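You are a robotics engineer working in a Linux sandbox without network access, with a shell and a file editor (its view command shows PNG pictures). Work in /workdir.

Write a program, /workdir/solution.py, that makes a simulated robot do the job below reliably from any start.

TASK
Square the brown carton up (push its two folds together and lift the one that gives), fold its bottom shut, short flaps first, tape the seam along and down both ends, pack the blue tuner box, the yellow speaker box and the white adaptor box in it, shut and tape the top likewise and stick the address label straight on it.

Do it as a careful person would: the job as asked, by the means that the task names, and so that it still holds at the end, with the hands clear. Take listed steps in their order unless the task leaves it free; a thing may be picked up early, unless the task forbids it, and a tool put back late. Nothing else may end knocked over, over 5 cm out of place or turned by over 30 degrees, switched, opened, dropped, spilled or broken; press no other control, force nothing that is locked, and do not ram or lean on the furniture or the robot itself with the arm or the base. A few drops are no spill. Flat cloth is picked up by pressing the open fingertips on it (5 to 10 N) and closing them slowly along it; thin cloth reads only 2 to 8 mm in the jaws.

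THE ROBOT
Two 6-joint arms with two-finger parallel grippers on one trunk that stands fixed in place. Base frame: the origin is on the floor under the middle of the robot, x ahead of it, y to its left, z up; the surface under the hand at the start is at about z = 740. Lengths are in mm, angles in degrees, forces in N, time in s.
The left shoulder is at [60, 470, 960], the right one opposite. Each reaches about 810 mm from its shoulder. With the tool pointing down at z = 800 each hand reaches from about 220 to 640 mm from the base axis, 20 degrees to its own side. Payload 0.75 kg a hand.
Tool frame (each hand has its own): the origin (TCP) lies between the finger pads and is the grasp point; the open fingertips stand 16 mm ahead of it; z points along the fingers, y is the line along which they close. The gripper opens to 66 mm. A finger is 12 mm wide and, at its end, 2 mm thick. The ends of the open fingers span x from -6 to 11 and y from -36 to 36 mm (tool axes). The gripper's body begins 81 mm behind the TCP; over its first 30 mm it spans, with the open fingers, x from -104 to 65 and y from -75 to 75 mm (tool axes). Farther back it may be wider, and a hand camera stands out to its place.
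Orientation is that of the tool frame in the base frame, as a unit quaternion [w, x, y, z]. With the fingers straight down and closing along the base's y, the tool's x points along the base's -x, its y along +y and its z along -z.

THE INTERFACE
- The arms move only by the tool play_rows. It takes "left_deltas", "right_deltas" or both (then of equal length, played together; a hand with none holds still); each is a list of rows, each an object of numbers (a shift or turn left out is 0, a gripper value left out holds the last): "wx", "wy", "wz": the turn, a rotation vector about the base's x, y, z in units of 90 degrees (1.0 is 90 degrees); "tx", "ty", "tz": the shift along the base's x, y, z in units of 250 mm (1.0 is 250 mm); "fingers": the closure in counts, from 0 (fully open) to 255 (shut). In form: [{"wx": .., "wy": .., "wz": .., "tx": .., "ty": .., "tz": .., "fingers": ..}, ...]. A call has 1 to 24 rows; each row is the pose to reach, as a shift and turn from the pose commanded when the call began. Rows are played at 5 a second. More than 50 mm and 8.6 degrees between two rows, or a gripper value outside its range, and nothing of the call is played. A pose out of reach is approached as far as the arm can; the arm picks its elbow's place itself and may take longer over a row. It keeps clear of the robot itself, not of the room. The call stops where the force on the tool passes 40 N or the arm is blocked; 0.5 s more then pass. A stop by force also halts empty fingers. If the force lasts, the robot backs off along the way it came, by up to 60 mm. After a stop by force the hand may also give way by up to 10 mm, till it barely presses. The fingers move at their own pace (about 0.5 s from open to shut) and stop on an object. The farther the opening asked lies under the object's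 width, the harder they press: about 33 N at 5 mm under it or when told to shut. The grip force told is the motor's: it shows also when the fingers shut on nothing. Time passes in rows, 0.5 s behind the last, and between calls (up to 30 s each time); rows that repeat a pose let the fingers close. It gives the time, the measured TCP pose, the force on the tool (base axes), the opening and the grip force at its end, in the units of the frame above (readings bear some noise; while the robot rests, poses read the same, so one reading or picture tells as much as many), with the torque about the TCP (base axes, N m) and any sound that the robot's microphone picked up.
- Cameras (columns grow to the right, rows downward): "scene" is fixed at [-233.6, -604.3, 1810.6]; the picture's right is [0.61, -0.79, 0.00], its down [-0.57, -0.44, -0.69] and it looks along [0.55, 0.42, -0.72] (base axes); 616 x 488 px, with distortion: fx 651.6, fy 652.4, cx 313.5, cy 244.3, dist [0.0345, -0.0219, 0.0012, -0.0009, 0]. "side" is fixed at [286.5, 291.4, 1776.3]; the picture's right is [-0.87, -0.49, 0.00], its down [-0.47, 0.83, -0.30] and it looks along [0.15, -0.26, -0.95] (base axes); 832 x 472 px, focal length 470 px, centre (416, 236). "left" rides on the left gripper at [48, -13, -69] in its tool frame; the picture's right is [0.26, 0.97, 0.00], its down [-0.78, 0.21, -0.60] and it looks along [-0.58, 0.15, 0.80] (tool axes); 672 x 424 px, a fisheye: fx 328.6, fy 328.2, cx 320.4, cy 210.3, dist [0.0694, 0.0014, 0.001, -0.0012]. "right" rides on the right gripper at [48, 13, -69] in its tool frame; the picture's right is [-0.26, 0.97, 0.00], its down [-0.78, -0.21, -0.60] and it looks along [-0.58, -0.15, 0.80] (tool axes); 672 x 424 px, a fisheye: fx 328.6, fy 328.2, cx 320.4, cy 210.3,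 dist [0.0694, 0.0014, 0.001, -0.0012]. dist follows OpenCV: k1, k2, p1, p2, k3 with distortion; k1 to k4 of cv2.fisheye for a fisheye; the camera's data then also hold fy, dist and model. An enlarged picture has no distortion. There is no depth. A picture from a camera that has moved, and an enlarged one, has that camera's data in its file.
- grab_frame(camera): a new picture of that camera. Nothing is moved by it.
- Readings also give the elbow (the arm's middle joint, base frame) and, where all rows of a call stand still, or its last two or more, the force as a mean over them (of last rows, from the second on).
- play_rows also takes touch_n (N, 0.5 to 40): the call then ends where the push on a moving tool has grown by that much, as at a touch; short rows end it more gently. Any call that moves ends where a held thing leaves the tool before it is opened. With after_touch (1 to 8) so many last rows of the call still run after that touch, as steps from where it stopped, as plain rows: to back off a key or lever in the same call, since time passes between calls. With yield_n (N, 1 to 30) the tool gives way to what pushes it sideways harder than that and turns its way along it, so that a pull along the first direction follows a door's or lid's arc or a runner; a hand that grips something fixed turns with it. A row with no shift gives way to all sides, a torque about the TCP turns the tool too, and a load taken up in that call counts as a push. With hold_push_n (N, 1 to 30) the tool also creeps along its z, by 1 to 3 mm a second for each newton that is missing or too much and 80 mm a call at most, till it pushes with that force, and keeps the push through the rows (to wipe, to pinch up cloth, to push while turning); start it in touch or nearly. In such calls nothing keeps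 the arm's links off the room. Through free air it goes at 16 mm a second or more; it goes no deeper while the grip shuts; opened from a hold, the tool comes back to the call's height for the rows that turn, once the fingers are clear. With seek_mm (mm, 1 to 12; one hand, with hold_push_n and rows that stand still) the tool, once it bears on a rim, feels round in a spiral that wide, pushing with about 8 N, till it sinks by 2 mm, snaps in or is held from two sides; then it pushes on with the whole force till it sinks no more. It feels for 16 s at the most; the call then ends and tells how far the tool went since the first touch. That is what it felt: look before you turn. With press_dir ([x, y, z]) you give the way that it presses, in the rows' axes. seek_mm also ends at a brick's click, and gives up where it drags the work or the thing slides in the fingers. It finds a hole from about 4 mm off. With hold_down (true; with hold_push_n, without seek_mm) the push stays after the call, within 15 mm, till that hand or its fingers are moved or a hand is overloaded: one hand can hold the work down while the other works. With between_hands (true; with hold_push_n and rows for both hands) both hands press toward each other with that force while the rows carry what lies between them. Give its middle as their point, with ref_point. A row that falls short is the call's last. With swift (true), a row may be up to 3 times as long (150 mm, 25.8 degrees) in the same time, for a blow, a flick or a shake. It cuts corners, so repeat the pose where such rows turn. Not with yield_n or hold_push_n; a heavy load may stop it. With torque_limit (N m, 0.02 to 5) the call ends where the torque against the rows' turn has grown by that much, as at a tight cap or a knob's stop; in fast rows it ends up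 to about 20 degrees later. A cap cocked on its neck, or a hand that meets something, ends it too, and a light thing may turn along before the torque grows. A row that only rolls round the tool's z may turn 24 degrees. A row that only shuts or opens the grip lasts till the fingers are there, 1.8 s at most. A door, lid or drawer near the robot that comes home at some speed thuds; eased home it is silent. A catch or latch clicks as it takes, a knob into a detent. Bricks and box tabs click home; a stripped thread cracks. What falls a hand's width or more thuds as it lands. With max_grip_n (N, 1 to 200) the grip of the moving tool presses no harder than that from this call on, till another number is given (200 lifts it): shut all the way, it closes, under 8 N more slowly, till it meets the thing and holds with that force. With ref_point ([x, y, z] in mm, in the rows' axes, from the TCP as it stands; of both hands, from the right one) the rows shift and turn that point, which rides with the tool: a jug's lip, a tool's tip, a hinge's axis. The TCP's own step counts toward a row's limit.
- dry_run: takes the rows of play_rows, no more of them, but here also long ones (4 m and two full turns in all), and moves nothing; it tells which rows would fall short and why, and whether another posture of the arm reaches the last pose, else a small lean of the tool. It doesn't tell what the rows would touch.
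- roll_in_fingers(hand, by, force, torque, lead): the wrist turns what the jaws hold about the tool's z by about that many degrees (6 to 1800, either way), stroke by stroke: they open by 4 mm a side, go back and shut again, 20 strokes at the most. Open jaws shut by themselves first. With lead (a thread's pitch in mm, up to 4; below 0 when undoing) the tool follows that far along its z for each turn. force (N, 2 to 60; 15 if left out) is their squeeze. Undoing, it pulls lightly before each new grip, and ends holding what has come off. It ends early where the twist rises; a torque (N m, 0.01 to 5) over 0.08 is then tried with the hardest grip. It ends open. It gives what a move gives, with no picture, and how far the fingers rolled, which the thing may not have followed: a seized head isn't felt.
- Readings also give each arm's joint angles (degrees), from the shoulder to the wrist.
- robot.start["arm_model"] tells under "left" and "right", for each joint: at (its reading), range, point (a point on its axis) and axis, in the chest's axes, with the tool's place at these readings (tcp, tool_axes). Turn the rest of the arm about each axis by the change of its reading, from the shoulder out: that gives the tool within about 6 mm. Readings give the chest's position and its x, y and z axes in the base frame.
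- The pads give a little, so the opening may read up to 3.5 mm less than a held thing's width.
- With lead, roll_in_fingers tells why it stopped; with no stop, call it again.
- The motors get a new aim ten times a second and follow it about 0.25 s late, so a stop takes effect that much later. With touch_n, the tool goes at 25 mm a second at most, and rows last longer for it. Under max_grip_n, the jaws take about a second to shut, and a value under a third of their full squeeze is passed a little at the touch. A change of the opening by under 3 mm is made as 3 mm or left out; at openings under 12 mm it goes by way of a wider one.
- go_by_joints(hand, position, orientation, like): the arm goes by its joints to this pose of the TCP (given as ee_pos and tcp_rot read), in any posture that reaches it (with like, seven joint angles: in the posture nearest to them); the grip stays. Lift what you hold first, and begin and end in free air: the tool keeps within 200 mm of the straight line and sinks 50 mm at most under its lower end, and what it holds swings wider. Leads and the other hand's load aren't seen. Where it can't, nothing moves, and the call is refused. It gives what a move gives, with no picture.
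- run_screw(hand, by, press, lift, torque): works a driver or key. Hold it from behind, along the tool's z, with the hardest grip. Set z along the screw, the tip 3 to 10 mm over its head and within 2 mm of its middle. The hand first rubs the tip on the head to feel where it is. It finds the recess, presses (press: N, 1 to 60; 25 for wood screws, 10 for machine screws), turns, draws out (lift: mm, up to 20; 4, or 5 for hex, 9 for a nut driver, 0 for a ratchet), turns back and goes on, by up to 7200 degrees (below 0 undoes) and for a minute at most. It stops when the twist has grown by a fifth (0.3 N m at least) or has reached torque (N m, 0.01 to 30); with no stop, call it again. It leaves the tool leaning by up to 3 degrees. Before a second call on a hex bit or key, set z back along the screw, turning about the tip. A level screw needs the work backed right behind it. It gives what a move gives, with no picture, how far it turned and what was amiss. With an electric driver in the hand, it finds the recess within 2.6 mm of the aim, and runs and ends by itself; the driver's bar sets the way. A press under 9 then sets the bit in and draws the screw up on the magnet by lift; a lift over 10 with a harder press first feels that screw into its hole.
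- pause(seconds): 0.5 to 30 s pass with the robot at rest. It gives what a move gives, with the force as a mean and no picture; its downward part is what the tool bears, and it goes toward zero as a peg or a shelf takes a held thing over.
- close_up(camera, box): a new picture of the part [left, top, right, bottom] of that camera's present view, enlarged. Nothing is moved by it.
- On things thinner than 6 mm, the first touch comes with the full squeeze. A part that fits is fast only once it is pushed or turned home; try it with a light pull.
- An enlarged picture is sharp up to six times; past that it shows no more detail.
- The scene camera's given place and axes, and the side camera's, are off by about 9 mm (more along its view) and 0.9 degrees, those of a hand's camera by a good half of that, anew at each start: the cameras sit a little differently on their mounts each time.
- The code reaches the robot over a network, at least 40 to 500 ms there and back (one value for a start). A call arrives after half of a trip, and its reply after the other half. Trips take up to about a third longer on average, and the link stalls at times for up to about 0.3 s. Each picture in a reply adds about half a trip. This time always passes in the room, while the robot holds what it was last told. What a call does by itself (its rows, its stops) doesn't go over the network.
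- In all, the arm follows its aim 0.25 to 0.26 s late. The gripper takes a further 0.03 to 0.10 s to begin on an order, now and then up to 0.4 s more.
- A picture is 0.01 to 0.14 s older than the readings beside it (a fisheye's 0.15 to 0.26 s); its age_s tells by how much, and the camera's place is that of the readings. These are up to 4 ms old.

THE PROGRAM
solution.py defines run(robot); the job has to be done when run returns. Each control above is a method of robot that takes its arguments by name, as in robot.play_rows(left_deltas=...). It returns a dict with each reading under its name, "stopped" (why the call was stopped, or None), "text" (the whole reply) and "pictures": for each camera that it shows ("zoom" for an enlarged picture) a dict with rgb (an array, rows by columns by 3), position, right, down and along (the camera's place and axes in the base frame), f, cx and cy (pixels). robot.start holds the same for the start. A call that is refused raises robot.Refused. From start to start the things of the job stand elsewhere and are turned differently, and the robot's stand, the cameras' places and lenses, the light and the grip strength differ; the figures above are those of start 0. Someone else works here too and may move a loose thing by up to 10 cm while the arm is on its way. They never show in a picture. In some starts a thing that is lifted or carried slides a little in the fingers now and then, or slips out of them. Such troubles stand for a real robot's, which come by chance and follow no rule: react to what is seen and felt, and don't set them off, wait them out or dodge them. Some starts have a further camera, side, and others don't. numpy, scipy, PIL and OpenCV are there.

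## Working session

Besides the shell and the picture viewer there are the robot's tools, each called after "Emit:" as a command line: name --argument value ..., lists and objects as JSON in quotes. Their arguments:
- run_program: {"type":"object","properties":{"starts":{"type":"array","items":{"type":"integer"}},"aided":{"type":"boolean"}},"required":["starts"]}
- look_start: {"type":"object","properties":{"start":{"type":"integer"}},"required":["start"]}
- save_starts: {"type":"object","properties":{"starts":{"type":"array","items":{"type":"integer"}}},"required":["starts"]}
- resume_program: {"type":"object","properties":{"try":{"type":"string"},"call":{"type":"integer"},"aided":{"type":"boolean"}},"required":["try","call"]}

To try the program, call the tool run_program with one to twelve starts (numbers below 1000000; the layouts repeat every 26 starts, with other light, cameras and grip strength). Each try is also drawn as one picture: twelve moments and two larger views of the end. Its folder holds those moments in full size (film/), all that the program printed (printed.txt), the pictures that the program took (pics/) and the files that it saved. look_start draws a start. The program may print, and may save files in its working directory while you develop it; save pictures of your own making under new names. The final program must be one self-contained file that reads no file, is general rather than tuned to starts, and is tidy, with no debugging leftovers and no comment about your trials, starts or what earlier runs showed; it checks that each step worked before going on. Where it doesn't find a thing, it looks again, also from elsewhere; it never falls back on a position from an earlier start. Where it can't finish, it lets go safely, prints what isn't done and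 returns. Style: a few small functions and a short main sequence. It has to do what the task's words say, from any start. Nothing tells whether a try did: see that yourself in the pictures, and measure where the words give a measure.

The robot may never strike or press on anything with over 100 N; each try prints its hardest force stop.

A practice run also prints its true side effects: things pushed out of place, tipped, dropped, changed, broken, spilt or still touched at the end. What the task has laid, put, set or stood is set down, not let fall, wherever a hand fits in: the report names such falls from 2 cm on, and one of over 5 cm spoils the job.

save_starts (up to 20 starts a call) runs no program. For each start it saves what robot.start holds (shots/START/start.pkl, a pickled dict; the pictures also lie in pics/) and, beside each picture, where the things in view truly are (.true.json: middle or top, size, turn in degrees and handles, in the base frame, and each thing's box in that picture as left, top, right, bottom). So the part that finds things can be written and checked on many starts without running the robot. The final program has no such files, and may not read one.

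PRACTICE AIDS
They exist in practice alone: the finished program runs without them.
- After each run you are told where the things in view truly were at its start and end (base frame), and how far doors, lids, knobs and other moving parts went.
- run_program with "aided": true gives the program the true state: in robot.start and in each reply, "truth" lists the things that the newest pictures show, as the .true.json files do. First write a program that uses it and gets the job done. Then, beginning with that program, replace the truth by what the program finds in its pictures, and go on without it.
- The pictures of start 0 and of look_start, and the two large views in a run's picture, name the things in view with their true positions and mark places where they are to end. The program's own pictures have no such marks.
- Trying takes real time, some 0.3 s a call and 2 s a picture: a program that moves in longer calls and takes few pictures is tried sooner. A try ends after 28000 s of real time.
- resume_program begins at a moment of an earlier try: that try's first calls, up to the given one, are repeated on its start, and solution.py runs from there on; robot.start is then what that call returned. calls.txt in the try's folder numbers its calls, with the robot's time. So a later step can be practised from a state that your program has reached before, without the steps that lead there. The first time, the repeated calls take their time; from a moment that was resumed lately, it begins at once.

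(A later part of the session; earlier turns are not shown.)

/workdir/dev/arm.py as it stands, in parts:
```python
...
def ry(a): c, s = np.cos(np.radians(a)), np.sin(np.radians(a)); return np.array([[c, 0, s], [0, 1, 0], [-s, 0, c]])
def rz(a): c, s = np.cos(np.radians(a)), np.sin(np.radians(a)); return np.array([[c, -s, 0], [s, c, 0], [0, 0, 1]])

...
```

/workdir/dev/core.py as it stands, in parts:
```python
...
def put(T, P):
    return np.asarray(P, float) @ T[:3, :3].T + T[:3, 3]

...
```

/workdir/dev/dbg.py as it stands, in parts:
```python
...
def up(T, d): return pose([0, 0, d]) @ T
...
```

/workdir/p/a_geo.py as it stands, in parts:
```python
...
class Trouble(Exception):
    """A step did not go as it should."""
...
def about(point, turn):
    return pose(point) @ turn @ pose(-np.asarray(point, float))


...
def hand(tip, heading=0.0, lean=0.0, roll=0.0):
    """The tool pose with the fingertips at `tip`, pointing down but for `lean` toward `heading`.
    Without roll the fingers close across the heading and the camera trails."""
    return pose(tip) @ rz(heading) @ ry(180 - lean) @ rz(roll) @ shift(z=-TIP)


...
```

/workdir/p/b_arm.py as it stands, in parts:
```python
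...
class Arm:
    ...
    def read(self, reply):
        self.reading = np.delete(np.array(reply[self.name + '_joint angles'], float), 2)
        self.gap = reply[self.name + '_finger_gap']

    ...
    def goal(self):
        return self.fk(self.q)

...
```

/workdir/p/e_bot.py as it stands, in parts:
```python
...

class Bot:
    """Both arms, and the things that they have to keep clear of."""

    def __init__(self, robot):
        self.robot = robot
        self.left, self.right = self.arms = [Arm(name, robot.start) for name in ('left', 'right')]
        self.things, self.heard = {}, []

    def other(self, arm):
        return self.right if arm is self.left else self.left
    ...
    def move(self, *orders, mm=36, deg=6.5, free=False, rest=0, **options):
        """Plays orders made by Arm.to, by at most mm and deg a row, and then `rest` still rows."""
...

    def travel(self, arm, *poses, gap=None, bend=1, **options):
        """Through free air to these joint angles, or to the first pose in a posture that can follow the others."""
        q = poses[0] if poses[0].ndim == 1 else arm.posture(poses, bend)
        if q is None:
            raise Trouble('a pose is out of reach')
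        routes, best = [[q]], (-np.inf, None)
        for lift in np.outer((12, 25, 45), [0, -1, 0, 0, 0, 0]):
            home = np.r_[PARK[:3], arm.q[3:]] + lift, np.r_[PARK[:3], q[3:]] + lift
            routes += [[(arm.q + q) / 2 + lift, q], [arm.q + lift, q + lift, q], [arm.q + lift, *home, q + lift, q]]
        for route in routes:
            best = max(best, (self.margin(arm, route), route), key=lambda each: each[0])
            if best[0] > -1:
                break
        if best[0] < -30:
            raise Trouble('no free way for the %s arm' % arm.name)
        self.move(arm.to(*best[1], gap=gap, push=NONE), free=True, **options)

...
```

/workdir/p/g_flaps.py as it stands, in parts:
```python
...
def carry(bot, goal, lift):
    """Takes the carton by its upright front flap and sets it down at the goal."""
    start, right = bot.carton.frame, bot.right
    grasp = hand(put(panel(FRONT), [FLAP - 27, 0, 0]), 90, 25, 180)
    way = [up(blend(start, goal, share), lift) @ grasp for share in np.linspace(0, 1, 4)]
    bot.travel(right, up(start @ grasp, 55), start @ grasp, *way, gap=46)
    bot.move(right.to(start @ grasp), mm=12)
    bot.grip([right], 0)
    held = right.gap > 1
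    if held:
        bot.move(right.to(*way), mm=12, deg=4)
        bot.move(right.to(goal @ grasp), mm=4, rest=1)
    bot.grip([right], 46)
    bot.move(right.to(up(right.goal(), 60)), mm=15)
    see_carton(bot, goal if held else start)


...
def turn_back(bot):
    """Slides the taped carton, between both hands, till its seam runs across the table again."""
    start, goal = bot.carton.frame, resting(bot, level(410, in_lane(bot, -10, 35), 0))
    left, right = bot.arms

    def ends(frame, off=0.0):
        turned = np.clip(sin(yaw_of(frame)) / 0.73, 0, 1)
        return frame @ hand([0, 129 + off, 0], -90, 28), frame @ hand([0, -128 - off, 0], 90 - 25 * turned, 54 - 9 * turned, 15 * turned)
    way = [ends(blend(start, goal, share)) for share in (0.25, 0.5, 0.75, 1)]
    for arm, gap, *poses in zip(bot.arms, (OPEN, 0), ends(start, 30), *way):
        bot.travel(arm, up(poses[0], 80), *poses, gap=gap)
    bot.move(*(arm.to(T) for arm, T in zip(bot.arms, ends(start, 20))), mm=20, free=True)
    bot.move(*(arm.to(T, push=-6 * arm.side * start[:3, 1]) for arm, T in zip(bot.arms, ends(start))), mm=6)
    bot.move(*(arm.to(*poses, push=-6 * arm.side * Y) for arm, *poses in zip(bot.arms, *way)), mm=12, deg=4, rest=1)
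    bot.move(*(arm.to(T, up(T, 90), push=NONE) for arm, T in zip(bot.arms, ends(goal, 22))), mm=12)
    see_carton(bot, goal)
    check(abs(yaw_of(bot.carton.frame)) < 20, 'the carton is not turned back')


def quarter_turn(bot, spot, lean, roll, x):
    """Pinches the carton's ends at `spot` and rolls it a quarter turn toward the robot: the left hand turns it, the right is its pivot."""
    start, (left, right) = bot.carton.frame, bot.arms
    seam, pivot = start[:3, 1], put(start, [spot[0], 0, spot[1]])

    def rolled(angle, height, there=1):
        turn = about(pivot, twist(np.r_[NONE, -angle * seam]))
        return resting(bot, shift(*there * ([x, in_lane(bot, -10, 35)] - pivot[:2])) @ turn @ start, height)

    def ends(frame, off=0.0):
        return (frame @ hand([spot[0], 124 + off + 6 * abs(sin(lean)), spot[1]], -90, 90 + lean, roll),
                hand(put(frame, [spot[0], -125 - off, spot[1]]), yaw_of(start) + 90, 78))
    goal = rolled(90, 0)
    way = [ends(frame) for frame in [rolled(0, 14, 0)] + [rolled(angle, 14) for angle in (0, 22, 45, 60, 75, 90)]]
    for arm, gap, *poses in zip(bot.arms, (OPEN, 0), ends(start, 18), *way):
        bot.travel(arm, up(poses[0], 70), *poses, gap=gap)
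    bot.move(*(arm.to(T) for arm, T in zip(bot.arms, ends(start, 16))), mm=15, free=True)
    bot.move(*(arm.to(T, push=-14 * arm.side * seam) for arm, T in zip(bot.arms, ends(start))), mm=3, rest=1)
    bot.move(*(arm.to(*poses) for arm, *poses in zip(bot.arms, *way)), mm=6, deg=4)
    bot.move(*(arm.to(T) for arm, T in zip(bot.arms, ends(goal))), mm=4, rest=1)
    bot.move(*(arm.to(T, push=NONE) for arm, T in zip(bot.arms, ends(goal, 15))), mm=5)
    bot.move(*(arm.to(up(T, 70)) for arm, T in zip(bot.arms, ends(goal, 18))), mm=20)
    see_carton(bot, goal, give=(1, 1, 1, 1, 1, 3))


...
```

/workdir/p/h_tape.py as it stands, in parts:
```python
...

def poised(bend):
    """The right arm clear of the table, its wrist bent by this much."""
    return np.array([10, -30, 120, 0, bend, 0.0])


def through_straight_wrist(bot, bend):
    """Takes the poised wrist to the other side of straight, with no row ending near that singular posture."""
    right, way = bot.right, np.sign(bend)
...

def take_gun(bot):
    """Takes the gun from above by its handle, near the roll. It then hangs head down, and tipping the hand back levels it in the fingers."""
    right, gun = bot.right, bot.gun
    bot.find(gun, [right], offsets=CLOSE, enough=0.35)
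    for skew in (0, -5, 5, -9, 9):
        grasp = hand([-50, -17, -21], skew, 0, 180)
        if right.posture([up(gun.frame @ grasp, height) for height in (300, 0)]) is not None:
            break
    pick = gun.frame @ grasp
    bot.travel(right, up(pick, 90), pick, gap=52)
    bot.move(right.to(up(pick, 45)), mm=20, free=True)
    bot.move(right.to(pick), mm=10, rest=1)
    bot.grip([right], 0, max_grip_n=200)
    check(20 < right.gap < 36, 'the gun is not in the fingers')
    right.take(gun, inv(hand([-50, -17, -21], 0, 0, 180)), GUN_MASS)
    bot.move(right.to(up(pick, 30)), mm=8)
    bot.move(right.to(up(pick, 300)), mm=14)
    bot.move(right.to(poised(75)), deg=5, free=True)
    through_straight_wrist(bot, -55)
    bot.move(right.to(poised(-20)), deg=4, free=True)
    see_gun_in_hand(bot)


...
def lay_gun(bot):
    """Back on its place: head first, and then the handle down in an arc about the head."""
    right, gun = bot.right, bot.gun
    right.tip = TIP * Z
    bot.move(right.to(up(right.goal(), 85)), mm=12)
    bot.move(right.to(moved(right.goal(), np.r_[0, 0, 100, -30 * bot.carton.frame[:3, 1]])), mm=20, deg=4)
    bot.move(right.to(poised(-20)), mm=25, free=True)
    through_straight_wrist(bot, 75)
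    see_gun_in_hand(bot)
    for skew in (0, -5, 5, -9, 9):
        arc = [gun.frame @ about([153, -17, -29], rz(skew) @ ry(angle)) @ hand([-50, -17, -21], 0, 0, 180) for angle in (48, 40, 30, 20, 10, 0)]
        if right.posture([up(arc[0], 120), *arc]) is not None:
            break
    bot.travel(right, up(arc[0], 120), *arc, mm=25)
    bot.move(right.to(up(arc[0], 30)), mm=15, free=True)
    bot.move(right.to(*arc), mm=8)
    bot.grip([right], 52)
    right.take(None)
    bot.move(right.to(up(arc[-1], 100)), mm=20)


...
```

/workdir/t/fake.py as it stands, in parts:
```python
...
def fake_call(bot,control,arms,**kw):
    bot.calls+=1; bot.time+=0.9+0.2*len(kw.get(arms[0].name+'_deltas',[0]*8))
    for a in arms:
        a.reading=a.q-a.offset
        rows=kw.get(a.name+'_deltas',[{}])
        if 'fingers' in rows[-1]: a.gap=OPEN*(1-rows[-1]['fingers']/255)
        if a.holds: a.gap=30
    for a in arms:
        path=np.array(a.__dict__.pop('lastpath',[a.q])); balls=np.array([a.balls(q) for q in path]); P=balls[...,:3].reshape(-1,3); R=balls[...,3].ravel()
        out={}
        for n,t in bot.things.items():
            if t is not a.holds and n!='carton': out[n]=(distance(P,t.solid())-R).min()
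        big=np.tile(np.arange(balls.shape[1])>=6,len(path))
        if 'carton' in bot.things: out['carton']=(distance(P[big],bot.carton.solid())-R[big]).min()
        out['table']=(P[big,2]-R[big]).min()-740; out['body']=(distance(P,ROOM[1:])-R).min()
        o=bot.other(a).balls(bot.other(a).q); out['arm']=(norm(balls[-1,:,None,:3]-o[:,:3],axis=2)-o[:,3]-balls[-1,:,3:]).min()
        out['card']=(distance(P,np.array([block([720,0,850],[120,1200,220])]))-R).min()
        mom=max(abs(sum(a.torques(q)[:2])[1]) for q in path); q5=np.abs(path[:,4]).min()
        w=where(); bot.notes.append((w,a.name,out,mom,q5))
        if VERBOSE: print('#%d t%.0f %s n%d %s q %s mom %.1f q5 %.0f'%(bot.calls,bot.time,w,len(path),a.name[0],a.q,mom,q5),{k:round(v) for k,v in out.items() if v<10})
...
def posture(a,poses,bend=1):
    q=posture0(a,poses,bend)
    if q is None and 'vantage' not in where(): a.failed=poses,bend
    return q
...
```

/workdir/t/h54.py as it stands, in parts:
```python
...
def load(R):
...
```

```bash
cd /workdir; sed -i "s|a.gap=OPEN\*(1-rows\[-1\]\['fingers'\]/255)|a.gap=max(1.5,OPEN*(1-rows[-1]['fingers']/255))|" t/fake.py; python3 t/fake.py -q -w 2>&1 | cut -c1-330 | tail -60
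```

```text
 0 lane -98.0 w460 calls 152 t 473 cpu 2 FAIL tape:136/lay_gun:118/travel:99: a pose is out of reach;
   r far608 [ -7 53 46 -16 127 159] [ -8 42 66 -12 110 161] [-10 33 84 -10 92 162] [-13 27 98 -8 74 161] [-15 24 110 -5 56 158] [-18 23 120 0 37 152]
 1 lane 40.0 w460 calls 144 t 445 cpu 2 FAIL tape:136/lay_gun:118/travel:99: a pose is out of reach;
   r far620 [ 6 57 37 -3 134 177] [ 6 44 61 -2 114 177] [ 6 34 81 -2 94 177] [ 6 28 97 -1 75 177] [ 5 24 110 -1 56 177] [ 5 23 121 0 37 176]
 2 lane 45.0 w443 calls 151 t 468 cpu 2 FAIL tape:136/lay_gun:118/travel:99: a pose is out of reach;
   r far626 [ 1 60 32 9 136 -168] [ 2 46 58 6 115 -171] [ 3 36 79 5 95 -171] [ 4 29 95 4 76 -171] [ 5 25 108 2 57 -169] [ 6 24 118 0 38 -167]
 3 lane -42.0 w455 calls 154 t 474 cpu 2 FAIL tape:136/lay_gun:118/travel:99: a pose is out of reach;
   r far617 [ -2 56 39 -8 132 169] [ -3 44 62 -6 113 171] [ -4 34 82 -5 94 171] [ -5 27 97 -4 75 171] [ -6 24 110 -3 56 169] [ -8 23 120 0 37 166]
 4 lane -45.0 w490 calls 153 t 473 cpu 2 FAIL tape:136/lay_gun:118/travel:99: a pose is out of reach;
   r far617 [ -3 56 39 -12 131 164] [ -4 44 62 -9 113 166] [ -6 34 81 -7 93 167] [ -7 28 97 -6 75 166] [ -9 24 109 -4 56 164] [-11 23 119 0 37 160]
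 5 lane -94.0 w483 calls 151 t 471 cpu 2 FAIL tape:136/lay_gun:118/travel:99: a pose is out of reach;
   r far679 far652 far612 [-10 48 55 -10 105 161] [-12 39 76 -7 84 161] [-14 34 91 -4 65 160] [-16 32 102 0 46 155]
 6 lane 45.0 w444 calls 152 t 469 cpu 2 FAIL tape:136/lay_gun:118/travel:99: a pose is out of reach;
   r far616 [ 8 55 41 -2 132 177] [ 8 43 63 -1 113 178] [ 8 34 83 -1 94 178] [ 7 27 98 -1 75 178] [ 7 23 111 -1 56 178] [ 7 22 122 0 36 177]
 7 lane -33.0 w482 calls 153 t 472 cpu 2 FAIL tape:136/lay_gun:118/travel:99: a pose is out of reach;
   r [ -3 42 43 -9 143 168] [ -3 45 60 -6 122 172] [ -4 36 76 -5 107 172] [ -5 28 93 -4 89 172] [ -6 22 107 -4 71 172] [ -7 18 119 -2 52 170] [ -9 19 129 0 33 167]
 8 lane 61.0 w454 calls 150 t 469 cpu 2 FAIL tape:136/lay_gun:118/travel:99: a pose is out of reach;
   r far620 [ 6 57 37 5 133 -173] [ 6 45 61 4 114 -174] [ 7 34 81 3 94 -175] [ 8 28 97 2 75 -174] [ 9 24 110 2 56 -173] [ 9 23 120 0 37 -172]
 9 lane 58.0 w431 calls 150 t 467 cpu 2 FAIL tape:136/lay_gun:118/travel:99: a pose is out of reach;
   r far659 far631 [ 7 57 38 4 125 -174] [ 7 43 66 3 101 -175] [ 8 34 85 2 81 -175] [ 8 29 99 1 61 -174] [ 9 28 111 0 42 -173]
10 lane 117.0 w476 calls 88 t 277 cpu 2 FAIL fold_bottom_long_flaps:163/bring_to_tape:34/bring:29/carry:19/move:57/paths:51/lines:48: a pose is out of reach;
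11 lane 51.0 w482 calls 152 t 469 cpu 2 FAIL tape:136/lay_gun:118/travel:99: a pose is out of reach;
   r far667 far640 [ 6 61 30 -3 129 176] [ 5 44 63 -2 103 177] [ 5 36 82 -1 82 176] [ 5 31 97 -1 62 176] [ 4 29 109 0 42 175]
12 lane 2.0 w457 calls 150 t 464 cpu 2 FAIL tape:136/lay_gun:118/travel:99: a pose is out of reach;
   r far637 far608 [ 3 49 53 -5 118 172] [ 2 38 75 -4 97 172] [ 1 30 92 -3 78 172] [ 0 26 105 -2 59 171] [ -1 25 116 0 39 169]
13 lane -25.0 w504 calls 154 t 473 cpu 2 FAIL tape:136/lay_gun:118/travel:99: a pose is out of reach;
   r far609 [ -3 53 46 -9 129 169] [ -4 42 66 -7 111 170] [ -5 33 85 -5 92 170] [ -6 26 100 -4 74 170] [ -7 22 112 -3 55 168] [ -9 22 122 0 36 165]
14 lane 1.0 w482 calls 151 t 466 cpu 2 FAIL tape:136/lay_gun:118/travel:99: a pose is out of reach;
   r far617 [ 2 56 40 -7 132 170] [ 1 44 63 -6 113 172] [ 0 34 82 -4 94 172] [ -1 27 98 -3 75 172] [ -2 23 110 -2 56 170] [ -3 23 121 0 37 168]
15 lane -108.0 w465 calls 152 t 473 cpu 2 FAIL tape:136/lay_gun:118/travel:99: a pose is out of reach;
   r far622 [ -8 58 35 -17 132 157] [-10 46 59 -13 113 160] [-11 36 79 -10 94 161] [-14 29 94 -8 76 160] [-16 26 106 -5 57 158] [-19 25 116 0 39 152]
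16 lane -83.0 w480 calls 152 t 473 cpu 2 FAIL tape:136/lay_gun:118/travel:99: a pose is out of reach;
   r far641 far612 [ -9 50 50 -9 118 165] [-10 39 73 -7 97 167] [-12 32 90 -5 78 166] [-14 27 103 -4 59 164] [-16 26 114 0 40 160]
17 lane -118.0 w443 calls 151 t 473 cpu 2 FAIL tape:136/lay_gun:118/travel:99: a pose is out of reach;
   r far622 [ -8 58 35 -17 132 157] [-10 46 59 -13 113 160] [-11 36 79 -10 94 161] [-14 29 94 -8 76 160] [-16 26 106 -5 57 158] [-19 25 116 0 39 152]
18 lane 47.0 w458 calls 152 t 473 cpu 2 FAIL tape:136/lay_gun:118/travel:99: a pose is out of reach;
   r [ 7 46 35 1 147 -178] [ 7 48 55 1 125 -179] [ 7 38 73 1 109 -179] [ 7 29 90 1 90 -179] [ 7 23 105 0 72 -179] [ 7 20 117 0 53 -179] [ 7 19 127 0 33 -179]
19 lane 105.0 w474 calls 87 t 276 cpu 2 FAIL fold_bottom_long_flaps:163/bring_to_tape:34/bring:29/carry:19/move:57/paths:51/lines:48: a pose is out of reach;
20 lane 52.0 w484 calls 152 t 470 cpu 2 FAIL tape:136/lay_gun:118/travel:99: a pose is out of reach;
   r far620 [ 6 57 37 -3 134 177] [ 6 44 61 -2 114 177] [ 6 34 81 -2 94 177] [ 6 28 97 -1 75 177] [ 5 24 110 -1 56 177] [ 5 23 121 0 37 176]
21 lane -52.0 w452 calls 154 t 474 cpu 2 FAIL tape:136/lay_gun:118/travel:99: a pose is out of reach;
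   r far656 far628 [ -3 56 40 -8 124 167] [ -4 42 67 -6 100 169] [ -6 34 85 -4 80 169] [ -7 29 99 -3 61 168] [ -8 28 110 0 42 165]
22 lane -38.0 w456 calls 153 t 471 cpu 2 FAIL tape:136/lay_gun:118/travel:99: a pose is out of reach;
   r far630 [ -2 63 26 -8 139 169] [ -3 47 56 -6 116 171] [ -4 37 77 -4 96 172] [ -5 29 94 -3 77 172] [ -6 25 107 -2 58 171] [ -7 24 118 0 38 168]
23 lane 4.0 w466 calls 151 t 466 cpu 2 FAIL tape:136/lay_gun:118/travel:99: a pose is out of reach;
   r far615 [ 3 55 41 -7 131 171] [ 2 43 64 -5 113 172] [ 2 34 83 -4 93 172] [ 1 27 98 -3 75 172] [ -1 23 111 -2 56 171] [ -2 22 121 0 36 168]
24 lane -10.0 w460 calls 145 t 446 cpu 2 FAIL tape:136/lay_gun:118/travel:99: a pose is out of reach;
   r far617 [ 2 56 40 -7 132 170] [ 1 44 63 -6 113 172] [ 0 34 82 -4 94 172] [ -1 27 98 -3 75 172] [ -2 23 110 -2 56 170] [ -3 23 121 0 37 168]
25 lane -10.0 w460 calls 145 t 446 cpu 2 FAIL tape:136/lay_gun:118/travel:99: a pose is out of reach;
   r far617 [ 2 56 40 -7 132 170] [ 1 44 63 -6 113 172] [ 0 34 82 -4 94 172] [ -1 27 98 -3 75 172] [ -2 23 110 -2 56 170] [ -3 23 121 0 37 168]
```

```bash
cd /workdir; python3 - <<'EOF'
s=open('p/h_tape.py').read()
s=s.replace("""        arc = [gun.frame @ about([153, -17, -29], rz(skew) @ ry(angle)) @ hand([-50, -17, -21], 0, 0, 180) for angle in (48, 40, 30, 20, 10, 0)]
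""","""        arc = [gun.frame @ hand(put(about([153, -17, -29], ry(angle)), [-50, -17, -4]) - TIP * Z, skew, 0, 180) for angle in (48, 40, 30, 20, 10, 0)]
""")
open('p/h_tape.py','w').write(s)
EOF
python3 t/fake.py -q 2>&1 | cut -c1-200 | tail -60;  python3 t/fake.py -q -w 10 2>&1 | cut -c1-330
```

```text
 0 lane -98.0 w460 calls 163 t 513 cpu 2 FAIL turn_back:47/travel:99: a pose is out of reach;
 1 lane 40.0 w460 calls 154 t 479 cpu 2 FAIL turn_back:47/travel:99: a pose is out of reach;
 2 lane 45.0 w443 calls 161 t 502 cpu 2 FAIL turn_back:47/travel:99: a pose is out of reach;
 3 lane -42.0 w455 calls 164 t 508 cpu 2 FAIL turn_back:47/travel:99: a pose is out of reach;
 4 lane -45.0 w490 calls 164 t 512 cpu 2 FAIL turn_back:47/travel:99: a pose is out of reach;
 5 lane -94.0 w483 calls 162 t 511 cpu 2 FAIL turn_back:47/travel:99: a pose is out of reach;
 6 lane 45.0 w444 calls 162 t 503 cpu 2 FAIL turn_back:47/travel:99: a pose is out of reach;
 7 lane -33.0 w482 calls 163 t 506 cpu 2 FAIL turn_back:47/travel:99: a pose is out of reach;
 8 lane 61.0 w454 calls 160 t 503 cpu 2 FAIL turn_back:47/travel:99: a pose is out of reach;
 9 lane 58.0 w431 calls 160 t 501 cpu 2 FAIL turn_back:47/travel:99: a pose is out of reach;
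10 lane 117.0 w476 calls 88 t 277 cpu 1 FAIL fold_bottom_long_flaps:163/bring_to_tape:34/bring:29/carry:19/move:57/paths:51/lines:48: a pose is out of reach;
11 lane 51.0 w482 calls 162 t 504 cpu 2 FAIL turn_back:47/travel:99: a pose is out of reach;
12 lane 2.0 w457 calls 160 t 498 cpu 2 FAIL turn_back:47/travel:99: a pose is out of reach;
13 lane -25.0 w504 calls 164 t 506 cpu 2 FAIL turn_back:47/travel:99: a pose is out of reach;
14 lane 1.0 w482 calls 161 t 500 cpu 2 FAIL turn_back:47/travel:99: a pose is out of reach;
15 lane -108.0 w465 calls 163 t 513 cpu 2 FAIL turn_back:47/travel:99: a pose is out of reach;
16 lane -83.0 w480 calls 163 t 513 cpu 2 FAIL turn_back:47/travel:99: a pose is out of reach;
17 lane -118.0 w443 calls 162 t 512 cpu 2 FAIL turn_back:47/travel:99: a pose is out of reach;
18 lane 47.0 w458 calls 162 t 507 cpu 2 FAIL turn_back:47/travel:99: a pose is out of reach;
19 lane 105.0 w474 calls 87 t 276 cpu 1 FAIL fold_bottom_long_flaps:163/bring_to_tape:34/bring:29/carry:19/move:57/paths:51/lines:48: a pose is out of reach;
20 lane 52.0 w484 calls 162 t 505 cpu 2 FAIL turn_back:47/travel:99: a pose is out of reach;
21 lane -52.0 w452 calls 165 t 513 cpu 2 FAIL turn_back:47/travel:99: a pose is out of reach;
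22 lane -38.0 w456 calls 163 t 505 cpu 3 FAIL turn_back:47/travel:99: a pose is out of reach;
23 lane 4.0 w466 calls 161 t 501 cpu 3 FAIL turn_back:47/travel:99: a pose is out of reach;
24 lane -10.0 w460 calls 155 t 480 cpu 2 FAIL turn_back:47/travel:99: a pose is out of reach;
25 lane -10.0 w460 calls 155 t 480 cpu 2 FAIL turn_back:47/travel:99: a pose is out of reach;
10 lane 117.0 w476 calls 88 t 277 cpu 1 FAIL fold_bottom_long_flaps:163/bring_to_tape:34/bring:29/carry:19/move:57/paths:51/lines:48: a pose is out of reach;
```

```bash
cd /workdir; python3 t/fake.py -q -w 7 2>&1 | cut -c1-330; cat dev/e28.py; cat dev/e29.py
```

```text
 7 lane -33.0 w482 calls 163 t 506 cpu 2 FAIL turn_back:47/travel:99: a pose is out of reach;
   r far627 far613 [ 23 44 67 48 73 -89] [ 22 35 85 55 64 -98] [ 22 28 100 64 56 -109] [ 24 22 112 76 50 -121]
def run(robot):
    b = Bot(robot); C = restore(b, '/workdir/runs/042_start7/laid.pkl')['C']; cams(); G = stood([410, 20])
    def L(C, p, d=0, xp=0): return C @ tool([xp, 124 + d + 6 * abs(sind(p)), 0], [sind(p), -cosd(p), 0], y=[0, 0, 1])
    def R(C, d=0):
        g = C[:3, 1]; k = np.clip(-g[0] / 0.73, 0, 1); p = 36 + 9 * k
        return tool(put(C, [0, -124 - d - 4, 0]), rz(-25 * k) @ g * cosd(p) - Z * sind(p), x=-g)
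    def R2(C, p, d=0, xp=0): return C @ tool([xp, -124 - d - 6 * abs(sind(p)), 0], [sind(p), cosd(p), 0], y=[0, 0, -1])
    go = C[:3, 1]; Cs = [blend(C, G, t) for t in (.25, .5, .75, 1)]
    b.move(left=posture('left', [up(L(C, 62, 40), 90), L(C, 62, 30), L(G, 50)], b.q['left']), right=posture('right', [up(R(C, 40), 90), R(C, 30), R(G)], b.q['right']), lf=0, rf=255, free=1)
    b.move(left=L(C, 62, 20), right=R(C, 20), mm=20, free=1); b.move(left=L(C, 62), right=R(C), mm=6, lp=-6 * go, rp=6 * go)
    b.move(left=[L(c, 62) for c in Cs], right=[R(c) for c in Cs], mm=12, deg=4, lp=-6 * Y, rp=6 * Y)
    b.move(left=L(G, 50, 25), right=R(G, 25), mm=8, lp=0 * Y, rp=0 * Y); c, _ = watch(b); C = c if FAKE_OK else G
    keep(b, 'round', C=C); go = C[:3, 1]
    for p in (30, 15, 0):
        b.move(left=L(C, p, 20), right=R2(C, p, 20), rf=0, mm=12, free=1)
        b.move(left=L(C, p), right=R2(C, p), mm=4, lp=-14 * go, rp=14 * go)
        b.move(left=up(L(C, p), 25), right=up(R2(C, p), 25), mm=5); watch(b)
        b.move(left=L(C, p), right=R2(C, p), mm=5)
        b.move(left=L(C, p, 20), right=R2(C, p, 20), mm=5, lp=0 * Y, rp=0 * Y)
    b.shot('left'); b.shot('right')
def run(robot):
    b = Bot(robot); C = restore(b, '/workdir/runs/043_start7/round.pkl')['C']; cams()
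    C = quarter(b, C, 5, 35, 0, 1, (410, -35)); keep(b, 'lying', C=C)
    if FAKE_OK and abs(C[2, 2]) < 0.95: return
    C = quarter(b, C, 26, 30, -12, -1, (375, -35)); keep(b, 'upright', C=C)
    if FAKE_OK and C[2, 0] < 0.95: return
    W = C @ OVER
    b.move(left=up(b.want('left'), 100), right=up(b.want('right'), 130), rf=100)
    b.move(left=PARK, right=PARK, free=1)
    go, side = W[:3, 1], W[:3, 2]; floor = put(W, [44.7, 0, 0])
    for p, yaw, size, y, z, tilt in (([547, 318, 768], -86, [120, 50, 40], 55, 3, 12), ([452, 317, 766], -89, [110, 42, 36], 61, 43, 13), ([352, 316, 772], -92, [140, 54, 48], -8, -2, 0)):
        B = level(p, yaw + 180); K = pose([-21, 0, size[2] / 2 - 3], aim([-sind(25), 0, -cosd(25)], x=X))
        R = np.column_stack([-side, -go, Z])
        D = pose(floor + go * y + Z * (z + size[2] / 2 + size[1] / 2 * sind(tilt)), turn(side, tilt) @ R)
        A = pose(floor + go * 25 + Z * 222, R); M = pose(floor + go * (y - 6 * tilt / 12) + Z * 125, D[:3, :3])
        goto(b, 'left', [up(B @ K, 120), B @ K, up(B @ K, 220), A @ K, M @ K, D @ K], lf=0)
        b.move(left=up(B @ K, 40), free=1); b.move(left=up(B @ K, 35), free=1); b.move(left=B @ K, mm=8)
        b.move(left=[B @ K] * 6, lf=255, max_grip_n=15)
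        b.move(left=[up(B @ K, 30)], mm=10); b.move(left=[up(B @ K, 220), A @ K], mm=25, free=1)
        b.move(left=M @ K, mm=12, free=1); b.move(left=D @ K, mm=8); work(b, W)
        b.move(left=[D @ K] * 4, lf=255 * (1 - (size[1] + 8) / 66))
        b.move(left=[M @ K, A @ K], mm=12); b.move(left=up(B @ K, 220), free=1); W2 = work(b, W, 'side')
    keep(b, 'packed', W=W2)
```

```bash
cd /workdir; python3 - <<'EOF'
s=open('p/g_flaps.py').read()
s=s.replace("hand([0, -128 - off, 0], 90 - 25 * turned, 54 - 9 * turned, 15 * turned)","hand([0, -128 - off, 0], 90 - 42 * turned, 54 - 9 * turned, -40 * turned)")
s=s.replace("bot.travel(arm, up(poses[0], 80), *poses, gap=gap)","bot.travel(arm, up(poses[0], 60), *poses, gap=gap)")
s=s.replace("bot.move(right.to(up(right.goal(), 60)), mm=15)","bot.move(right.to(up(right.goal(), 42)), mm=15)")
open('p/g_flaps.py','w').write(s)
EOF
python3 t/fake.py -q 2>&1 | cut -c1-200 | tail -60; python3 - <<'EOF'
import pickle
L=pickle.load(open('/workdir/dev/layouts.pkl','rb'))
for k,l in L.items():
    print(k,[ (l[n]['centre'][:2],l[n]['yaw']) if n in l else None for n in ('order board','address label','brown carton')])
EOF
```

```text
 0 lane -98.0 w460 calls 171 t 541 cpu 3 FAIL lay_down:82/quarter_turn:71/travel:99: a pose is out of reach;
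 1 lane 40.0 w460 calls 162 t 508 cpu 3 FAIL lay_down:82/quarter_turn:71/travel:99: a pose is out of reach;
 2 lane 45.0 w443 calls 169 t 530 cpu 3 FAIL lay_down:82/quarter_turn:71/travel:99: a pose is out of reach;
 3 lane -42.0 w455 calls 172 t 536 cpu 3 FAIL lay_down:82/quarter_turn:71/travel:99: a pose is out of reach;
 4 lane -45.0 w490 calls 172 t 540 cpu 3 FAIL lay_down:82/quarter_turn:71/travel:99: a pose is out of reach;
 5 lane -94.0 w483 calls 170 t 539 cpu 3 FAIL lay_down:82/quarter_turn:71/travel:99: a pose is out of reach;
 6 lane 45.0 w444 calls 170 t 532 cpu 3 FAIL lay_down:82/quarter_turn:71/travel:99: a pose is out of reach;
 7 lane -33.0 w482 calls 171 t 534 cpu 3 FAIL lay_down:82/quarter_turn:71/travel:99: a pose is out of reach;
 8 lane 61.0 w454 calls 168 t 531 cpu 3 FAIL lay_down:82/quarter_turn:71/travel:99: a pose is out of reach;
 9 lane 58.0 w431 calls 168 t 530 cpu 3 FAIL lay_down:82/quarter_turn:71/travel:99: a pose is out of reach;
10 lane 117.0 w476 calls 88 t 277 cpu 2 FAIL fold_bottom_long_flaps:163/bring_to_tape:34/bring:29/carry:19/move:57/paths:51/lines:48: a pose is out of reach;
11 lane 51.0 w482 calls 170 t 532 cpu 3 FAIL lay_down:82/quarter_turn:71/travel:99: a pose is out of reach;
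12 lane 2.0 w457 calls 168 t 527 cpu 3 FAIL lay_down:82/quarter_turn:71/travel:99: a pose is out of reach;
13 lane -25.0 w504 calls 172 t 535 cpu 3 FAIL lay_down:82/quarter_turn:71/travel:99: a pose is out of reach;
14 lane 1.0 w482 calls 169 t 528 cpu 3 FAIL lay_down:82/quarter_turn:71/travel:99: a pose is out of reach;
15 lane -108.0 w465 calls 171 t 541 cpu 3 FAIL lay_down:82/quarter_turn:71/travel:99: a pose is out of reach;
16 lane -83.0 w480 calls 171 t 541 cpu 3 FAIL lay_down:82/quarter_turn:71/travel:99: a pose is out of reach;
17 lane -118.0 w443 calls 170 t 540 cpu 3 FAIL lay_down:82/quarter_turn:71/travel:99: a pose is out of reach;
18 lane 47.0 w458 calls 170 t 535 cpu 3 FAIL lay_down:82/quarter_turn:71/travel:99: a pose is out of reach;
19 lane 105.0 w474 calls 168 t 536 cpu 3 FAIL lay_down:82/quarter_turn:71/travel:99: a pose is out of reach;
20 lane 52.0 w484 calls 170 t 533 cpu 3 FAIL lay_down:82/quarter_turn:71/travel:99: a pose is out of reach;
21 lane -52.0 w452 calls 173 t 541 cpu 3 FAIL lay_down:82/quarter_turn:71/travel:99: a pose is out of reach;
22 lane -38.0 w456 calls 171 t 533 cpu 3 FAIL lay_down:82/quarter_turn:71/travel:99: a pose is out of reach;
23 lane 4.0 w466 calls 169 t 529 cpu 3 FAIL lay_down:82/quarter_turn:71/travel:99: a pose is out of reach;
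24 lane -10.0 w460 calls 163 t 508 cpu 3 FAIL lay_down:82/quarter_turn:71/travel:99: a pose is out of reach;
25 lane -10.0 w460 calls 163 t 508 cpu 3 FAIL lay_down:82/quarter_turn:71/travel:99: a pose is out of reach;
0 [([440.0, 302.0], 1.0), ([522.0, -402.0], -89.0), ([432.0, -24.0], -88.0)]
1 [([467.0, 380.0], -90.0), ([537.0, -265.0], -90.0), ([467.0, 125.0], -90.0)]
2 [([480.0, 377.0], -95.0), ([589.0, -297.0], -106.0), ([410.0, 59.0], -84.0)]
3 [([465.0, 296.0], -86.0), ([545.0, -349.0], -93.0), ([452.0, 1.0], -78.0)]
4 [([573.0, 304.0], 86.0), ([537.0, -365.0], -90.0), ([458.0, -9.0], -92.0)]
5 [([482.0, 318.0], 1.0), ([597.0, -410.0], -90.0), ([472.0, -41.0], -101.0)]
6 [([548.0, 377.0], -90.0), ([528.0, -251.0], -89.0), ([454.0, 100.0], -85.0)]
7 [([442.0, 317.0], -89.0), ([513.0, -354.0], -95.0), ([391.0, 70.0], -90.0)]
8 [None, ([558.0, -256.0], -98.0), ([419.0, 97.0], -96.0)]
9 [([541.0, 382.0], -91.0), ([597.0, -250.0], -97.0), ([487.0, 82.0], -104.0)]
10 [([472.0, 467.0], -97.0), ([538.0, -205.0], -96.0), ([480.0, 158.0], -90.0)]
11 [([591.0, 404.0], 91.0), ([587.0, -265.0], -90.0), ([468.0, 123.0], -86.0)]
12 [([493.0, 350.0], -80.0), ([555.0, -300.0], -89.0), ([427.0, 61.0], -91.0)]
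13 [([454.0, 337.0], 90.0), ([536.0, -356.0], -93.0), ([501.0, 9.0], -90.0)]
14 [([478.0, 352.0], -89.0), ([537.0, -315.0], -90.0), ([467.0, 86.0], -104.0)]
15 [([480.0, 235.0], -94.0), ([537.0, -415.0], -90.0), ([472.0, -36.0], -75.0)]
16 [([475.0, 267.0], -90.0), ([569.0, -408.0], -95.0), ([463.0, -40.0], -78.0)]
17 [([434.0, 273.0], 0.0), ([537.0, -415.0], -90.0), ([467.0, -25.0], -90.0)]
18 [([446.0, 390.0], -96.0), ([516.0, -260.0], -93.0), ([428.0, 117.0], -66.0)]
19 [([456.0, 453.0], -82.0), ([559.0, -209.0], -91.0), ([484.0, 168.0], -107.0)]
20 [([434.0, 464.0], -180.0), ([537.0, -265.0], -90.0), ([447.0, 140.0], -82.0)]
21 [([461.0, 346.0], 7.0), ([583.0, -357.0], -92.0), ([485.0, 22.0], -83.0)]
22 [([491.0, 300.0], -97.0), ([561.0, -348.0], -94.0), ([460.0, -17.0], -105.0)]
23 [None, ([532.0, -303.0], -89.0), None]
24 [([467.0, 330.0], -90.0), ([537.0, -315.0], -90.0), ([467.0, 75.0], -90.0)]
25 [([467.0, 330.0], -90.0), ([537.0, -315.0], -90.0), ([467.0, 75.0], -90.0)]
```

```bash
cd /workdir; python3 t/fake.py -q -w 7 0 19 2>&1 | cut -c1-330; grep -n "quarter\|q \[" runs/044_start7/log.txt | head -20; head -30 runs/044_start7/log.txt | cut -c1-220
```

```text
 7 lane -33.0 w482 calls 171 t 534 cpu 3 FAIL lay_down:82/quarter_turn:71/travel:99: a pose is out of reach;
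   l [ 17 34 108 104 79 -143] [ 17 45 105 105 81 -151] [ 20 43 105 107 79 -149] [ 22 40 113 109 80 -154] [ 22 34 114 109 79 -172] [ 22 32 114 108 78 -193] [ 22 33 114 108 78 -209] [ 22 36 113 109 79 -226] [ 22 41 112 110 80 -245]
 0 lane -98.0 w460 calls 171 t 541 cpu 3 FAIL lay_down:82/quarter_turn:71/travel:99: a pose is out of reach;
   l [ 24 36 103 109 74 -141] [ 24 46 100 111 77 -149] [ 26 45 99 112 75 -147] [ 29 42 107 115 76 -152] [ 29 36 108 114 74 -170] [ 29 34 109 114 73 -191] [ 29 35 108 114 74 -207] [ 29 38 108 115 75 -225] [ 29 43 107 115 76 -243]
19 lane 105.0 w474 calls 168 t 536 cpu 3 FAIL lay_down:82/quarter_turn:71/travel:99: a pose is out of reach;
   l [ 6 32 112 95 86 -144] [ 6 43 109 95 87 -153] [ 9 41 109 98 86 -151] [ 10 38 118 99 86 -156] [ 10 32 119 98 85 -173] [ 10 30 119 98 85 -194] [ 10 31 119 98 85 -210] [ 10 34 119 99 86 -228] [ 10 39 117 99 86 -247]
1:  #255 t=522 l [561. 214. 937.] err [-0.2  1.4 -2. ] [0.6 0.1 0.3] F [-1.  0.  4.] gap 65.7 q [ 15.  29. 111. -48. -52.   5.]  t6 0.01 
2:  #255 t=522 r [ 451. -134.  928.] err [-1.1  0.6 -2.3] [0.1 0.2 0.2] F [-8. -2.  3.] gap 0.0 q [  20.   30.  102.   88.   66. -128.]  t6 -0.05 
3:  #256 t=524 l [452. 187. 938.] err [ 0.6  0.9 -3.6] [ 0.6 -0.2  0.4] F [-5. -1.  5.] gap 65.7 q [ 12.  33. 111. -78. -81.  35.]  t6 -0.00 
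4:  #256 t=524 r [ 463. -136.  942.] err [-1.7  0.7 -2.7] [0.2 0.2 0.1] F [-9. -3.  2.] gap 0.0 q [  19.   32.   99.   92.   70. -130.]  t6 -0.03 
5:  #257 t=526 l [450. 181. 874.] err [-1.3 -1.1  2.8] [ 0.  -0.2 -0.4] F [-9.  3.  6.] gap 65.7 q [ 13.  43. 108. -77. -83.  28.]  t6 0.03 
6:  #257 t=526 r [ 465. -133.  875.] err [-0.1 -0.8 -0.1] [ 0.1 -0.1  0. ] F [-9. -3.  4.] gap 0.0 q [  19.   41.   98.   95.   70. -139.]  t6 -0.01 
7:  #258 t=528 l [448. 164. 871.] err [-4.  -1.4 -0.2] [-0.3  0.2 -0.9] F [-11.  21.   8.] gap 66.0 q [ 15.  44. 107. -75. -82.  28.]  t6 0.11 
8:  #258 t=528 r [ 463. -113.  875.] err [-0.5  3.5  0.3] [-0.3  0.2  0.4] F [ -7. -19.   4.] gap 0.0 q [  21.   42.   96.   96.   69. -137.]  t6 0.01 
9:  #259 t=534 l [401. 103. 919.] err [-3.4 -3.  -6.1] [ 0.   0.5 -0.8] F [  8.   9. -11.] gap 66.0 q [ 27.  34. 114. -65. -76.   3.]  t6 0.08 
10:  #259 t=534 r [ 415. -174.  924.] err [-1.1  2.1 -4.4] [-0.4  0.4  0.6] F [  6. -12.  -6.] gap 0.0 q [  15.   27.  114.   91.   73. -139.]  t6 0.01 
11:  #260 t=536 l [400. 103. 930.] err [-4.1 -3.2 -5.7] [ 0.2  0.3 -1. ] F [ 8.  8. -9.] gap 66.0 q [ 27.  32. 115. -66. -75. -15.]  t6 0.03 
12:  #260 t=536 r [ 415. -174.  934.] err [-1.6  2.6 -4.3] [-0.7  0.5  0.7] F [  7. -12.  -6.] gap 0.0 q [  15.   26.  114.   91.   73. -137.]  t6 0.03 
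14:  #262 t=540 l [399. 104. 875.] err [-5.2 -2.3 -3.6] [ 0.5  0.3 -0.9] F [-8. 15.  4.] gap 66.0 q [ 27.  41. 113. -64. -78. -67.]  t6 0.07 
15:  #262 t=540 r [ 415. -174.  883.] err [-0.8  2.7  1. ] [-0.2 -0.   0.3] F [ -6. -14.   4.] gap 0.0 q [  15.   34.  113.   94.   73. -146.]  t6 -0.01 
17:  #264 t=543 l [400. 104. 860.] err [-4.3 -2.2 -4.8] [ 0.6  0.3 -0.6] F [-8. 18.  5.] gap 66.0 q [ 27.  44. 112. -64. -78. -68.]  t6 0.03 
18:  #264 t=543 r [ 415. -174.  869.] err [-0.7  2.9  0.8] [-0.2  0.1  0.4] F [ -8. -15.   6.] gap 0.0 q [  15.   36.  113.   94.   73. -148.]  t6 0.04 
19:  #265 t=545 l [405. 121. 862.] err [ 1.4  0.4 -2.8] [-0.  -0.1 -0.2] F [ 8. -4. -8.] gap 65.7 q [ 24.  43. 113. -66. -80. -69.]  t6 0.02 
20:  #265 t=545 r [ 418. -190.  868.] err [ 1.6  1.9 -0.9] [-0.2  0.  -0. ] F [ 7.  2. -5.] gap 0.0 q [  13.   36.  114.   93.   74. -149.]  t6 0.03 
21:  #266 t=546 l [405. 124. 931.] err [ 1.6  0.1 -4. ] [ 0.1  0.2 -0.2] F [ 8. -4. -7.] gap 65.7 q [ 23.  31. 116. -68. -77. -60.]  t6 -0.01 
22:  #266 t=546 r [ 419. -193.  935.] err [ 2.6  1.2 -3.4] [-0.1  0.1 -0.1] F [ 8.  3. -5.] gap 0.0 q [  12.   25.  114.   90.   74. -138.]  t6 0.03 
  #255 t=522 l [561. 214. 937.] err [-0.2  1.4 -2. ] [0.6 0.1 0.3] F [-1.  0.  4.] gap 65.7 q [ 15.  29. 111. -48. -52.   5.]  t6 0.01 
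  #255 t=522 r [ 451. -134.  928.] err [-1.1  0.6 -2.3] [0.1 0.2 0.2] F [-8. -2.  3.] gap 0.0 q [  20.   30.  102.   88.   66. -128.]  t6 -0.05 
  #256 t=524 l [452. 187. 938.] err [ 0.6  0.9 -3.6] [ 0.6 -0.2  0.4] F [-5. -1.  5.] gap 65.7 q [ 12.  33. 111. -78. -81.  35.]  t6 -0.00 
  #256 t=524 r [ 463. -136.  942.] err [-1.7  0.7 -2.7] [0.2 0.2 0.1] F [-9. -3.  2.] gap 0.0 q [  19.   32.   99.   92.   70. -130.]  t6 -0.03 
  #257 t=526 l [450. 181. 874.] err [-1.3 -1.1  2.8] [ 0.  -0.2 -0.4] F [-9.  3.  6.] gap 65.7 q [ 13.  43. 108. -77. -83.  28.]  t6 0.03 
  #257 t=526 r [ 465. -133.  875.] err [-0.1 -0.8 -0.1] [ 0.1 -0.1  0. ] F [-9. -3.  4.] gap 0.0 q [  19.   41.   98.   95.   70. -139.]  t6 -0.01 
  #258 t=528 l [448. 164. 871.] err [-4.  -1.4 -0.2] [-0.3  0.2 -0.9] F [-11.  21.   8.] gap 66.0 q [ 15.  44. 107. -75. -82.  28.]  t6 0.11 
  #258 t=528 r [ 463. -113.  875.] err [-0.5  3.5  0.3] [-0.3  0.2  0.4] F [ -7. -19.   4.] gap 0.0 q [  21.   42.   96.   96.   69. -137.]  t6 0.01 
  #259 t=534 l [401. 103. 919.] err [-3.4 -3.  -6.1] [ 0.   0.5 -0.8] F [  8.   9. -11.] gap 66.0 q [ 27.  34. 114. -65. -76.   3.]  t6 0.08 
  #259 t=534 r [ 415. -174.  924.] err [-1.1  2.1 -4.4] [-0.4  0.4  0.6] F [  6. -12.  -6.] gap 0.0 q [  15.   27.  114.   91.   73. -139.]  t6 0.01 
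  #260 t=536 l [400. 103. 930.] err [-4.1 -3.2 -5.7] [ 0.2  0.3 -1. ] F [ 8.  8. -9.] gap 66.0 q [ 27.  32. 115. -66. -75. -15.]  t6 0.03 
  #260 t=536 r [ 415. -174.  934.] err [-1.6  2.6 -4.3] [-0.7  0.5  0.7] F [  7. -12.  -6.] gap 0.0 q [  15.   26.  114.   91.   73. -137.]  t6 0.03 
   TRUE mid [385. -36. 913.] x [ 70.   5. -71.] y [ -7. 100.   0.] wall 88.1  b:90 95 90 99 t:- -1 1 -1 res 0.5
  #262 t=540 l [399. 104. 875.] err [-5.2 -2.3 -3.6] [ 0.5  0.3 -0.9] F [-8. 15.  4.] gap 66.0 q [ 27.  41. 113. -64. -78. -67.]  t6 0.07 
  #262 t=540 r [ 415. -174.  883.] err [-0.8  2.7  1. ] [-0.2 -0.   0.3] F [ -6. -14.   4.] gap 0.0 q [  15.   34.  113.   94.   73. -146.]  t6 -0.01 
   TRUE mid [406. -34. 848.] x [100.   8.  -0.] y [ -8. 100.  -2.] wall 88.2  b:90 94 90 98 t:- -1 1 -1 res 0.6
  #264 t=543 l [400. 104. 860.] err [-4.3 -2.2 -4.8] [ 0.6  0.3 -0.6] F [-8. 18.  5.] gap 66.0 q [ 27.  44. 112. -64. -78. -68.]  t6 0.03 
  #264 t=543 r [ 415. -174.  869.] err [-0.7  2.9  0.8] [-0.2  0.1  0.4] F [ -8. -15.   6.] gap 0.0 q [  15.   36.  113.   94.   73. -148.]  t6 0.04 
  #265 t=545 l [405. 121. 862.] err [ 1.4  0.4 -2.8] [-0.  -0.1 -0.2] F [ 8. -4. -8.] gap 65.7 q [ 24.  43. 113. -66. -80. -69.]  t6 0.02 
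  #265 t=545 r [ 418. -190.  868.] err [ 1.6  1.9 -0.9] [-0.2  0.  -0. ] F [ 7.  2. -5.] gap 0.0 q [  13.   36.  114.   93.   74. -149.]  t6 0.03 
  #266 t=546 l [405. 124. 931.] err [ 1.6  0.1 -4. ] [ 0.1  0.2 -0.2] F [ 8. -4. -7.] gap 65.7 q [ 23.  31. 116. -68. -77. -60.]  t6 -0.01 
  #266 t=546 r [ 419. -193.  935.] err [ 2.6  1.2 -3.4] [-0.1  0.1 -0.1] F [ 8.  3. -5.] gap 0.0 q [  12.   25.  114.   90.   74. -138.]  t6 0.03 
   TRUE mid [403. -33. 829.] x [100.   8.   0.] y [ -8. 100.   0.] wall 88.2  b:90 93 90 98 t:- -1 1 -1 res 0.6
KEEP lying call 267
  #268 t=553 l [417. 132. 934.] err [-1.   0.8  4. ] [-0.  -0.4  0. ] F [-10.   2.   5.] gap 65.7 q [ 20.  35. 108. -79. -82. 100.]  t6 -0.00 
  #268 t=553 r [ 436. -191.  936.] err [-1.7 -1.1  3.1] [-0.1  0.1 -0.2] F [-9. -1.  2.] gap 0.0 q [  12.   28.  109.   87.   76. -136.]  t6 0.03 
  #269 t=554 l [419. 134. 932.] err [-1.1  0.9  3.6] [ 0.2 -0.5 -0.2] F [-10.   3.   4.] gap 65.7 q [ 20.  36. 106. -81. -82. 127.]  t6 0.00 
  #269 t=554 r [ 440. -191.  935.] err [-2.  -1.3  3. ] [ 0.1 -0.   0.2] F [-10.  -1.   2.] gap 0.0 q [  12.   29.  107.   87.   76. -135.]  t6 0.00 
  #270 t=556 l [421. 129. 859.] err [ 0.6 -0.1 -0.3] [-0.   0.6  0.1] F [-8.  4.  5.] gap 65.7 q [ 20.  48. 102. -79. -84. 120.]  t6 0.02 
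  #270 t=556 r [ 440. -186.  862.] err [-1.  -0.4  0.3] [-0.  -0.2 -0.2] F [-8. -3.  5.] gap 0.0 q [  13.   40.  106.   90.   75. -146.]  t6 -0.03 
```

```bash
cd /workdir; python3 - <<'EOF'
s=open('p/e_bot.py').read()
s=s.replace('''    def travel(self, arm, *poses, gap=None, bend=1, **options):
        """Through free air to these joint angles, or to the first pose in a posture that can follow the others."""
        q = poses[0] if poses[0].ndim == 1 else arm.posture(poses, bend)
        if q is None:
            raise Trouble('a pose is out of reach')
''','''    def bend_over(self, arm, **options):
        """Takes the wrist to the other side of straight, with no row ending near that singular posture."""
        way = -np.sign(arm.q[4])
        self.travel(arm, poised(-20 * way), **options)
        self.move(arm.to(poised(arm.offset[4] - 2.1 * way)), deg=4)
        self.move(arm.to(poised(arm.offset[4] + 6.1 * way)), mm=48, deg=8.4)
        self.move(arm.to(poised(20 * way)), deg=4, free=True)

    def travel(self, arm, *poses, gap=None, bend=1, **options):
        """Through free air to these joint angles, or to the first pose in a posture that can follow the others."""
        q = poses[0] if poses[0].ndim == 1 else arm.posture(poses, bend)
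        if q is None:
            raise Trouble('a pose is out of reach')
        if q[4] * arm.q[4] < 0:
            self.bend_over(arm, **options)
''')
s=s.replace('''class Bot:
''','''def poised(bend):
    """An arm clear of the table, its wrist bent by this much."""
    return np.array([10, -30, 120, 0, bend, 0.0])


class Bot:
''')
open('p/e_bot.py','w').write(s)
s=open('p/h_tape.py').read()
a=s.index('def poised'); b=s.index('def take_gun')
s=s[:a]+s[b:]
s=s.replace("""    through_straight_wrist(bot, -55)
""","""    bot.bend_over(right, deg=4)
    bot.move(right.to(poised(-55)), deg=4)
""")
s=s.replace("""    through_straight_wrist(bot, 75)
""","""    bot.travel(right, poised(75), deg=5)
""")
open('p/h_tape.py','w').write(s)
s=open('p/g_flaps.py').read()
s=s.replace("""    for arm, gap, *poses in zip(bot.arms, (OPEN, 0), ends(start, 18), *way):
        bot.travel(arm, up(poses[0], 70), *poses, gap=gap)""","""    for arm, gap, *poses in zip(bot.arms, (OPEN, 0), ends(start, 18), *way):
        bot.travel(arm, up(poses[0], 70), *poses, gap=gap, bend=-arm.side)""")
open('p/g_flaps.py','w').write(s)
EOF
python3 t/fake.py -q 2>&1 | cut -c1-200 | tail -60
```

```text
 0 lane -98.0 w460 calls 401 t 1204 cpu 6
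 1 lane 40.0 w460 calls 380 t 1147 cpu 5
 2 lane 45.0 w443 calls 389 t 1173 cpu 5
 3 lane -42.0 w455 calls 390 t 1169 cpu 5
multiprocessing.pool.RemoteTraceback: 
"""
Traceback (most recent call last):
  File "/workdir/t/fake.py", line 95, in one
    try: (survey0 if step is survey else step)(bot)
         ~~~~~~~~~~~~~~~~~~~~~~~~~~~~~~~~~~~~~^^^^^
  File "/workdir/p/i_pack.py", line 43, in pack
    pack_box(bot, box, berth)
    ~~~~~~~~^^^^^^^^^^^^^^^^^
  File "/workdir/p/i_pack.py", line 22, in pack_box
    bot.travel(left, up(pick, 60), pick, gap=OPEN)
                     ~~^^^^^^^^^^
  File "/workdir/p/a_geo.py", line 89, in up
    return shift(z=height) @ T
           ~~~~~~~~~~~~~~~~^~~
ValueError: matmul: Input operand 1 does not have enough dimensions (has 0, gufunc core with signature (n?,k),(k,m?)->(n?,m?) requires 1)
"""

The above exception was the direct cause of the following exception:

Traceback (most recent call last):
  File "/workdir/t/fake.py", line 103, in <module>
    for k,s,notes in (map if VERBOSE else Pool(2).imap)(one,ks):
                     ~~~~~~~~~~~~~~~~~~~~~~~~~~~~~~~~~~^^^^^^^^
ValueError: matmul: Input operand 1 does not have enough dimensions (has 0, gufunc core with signature (n?,k),(k,m?)->(n?,m?) requires 1)
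```

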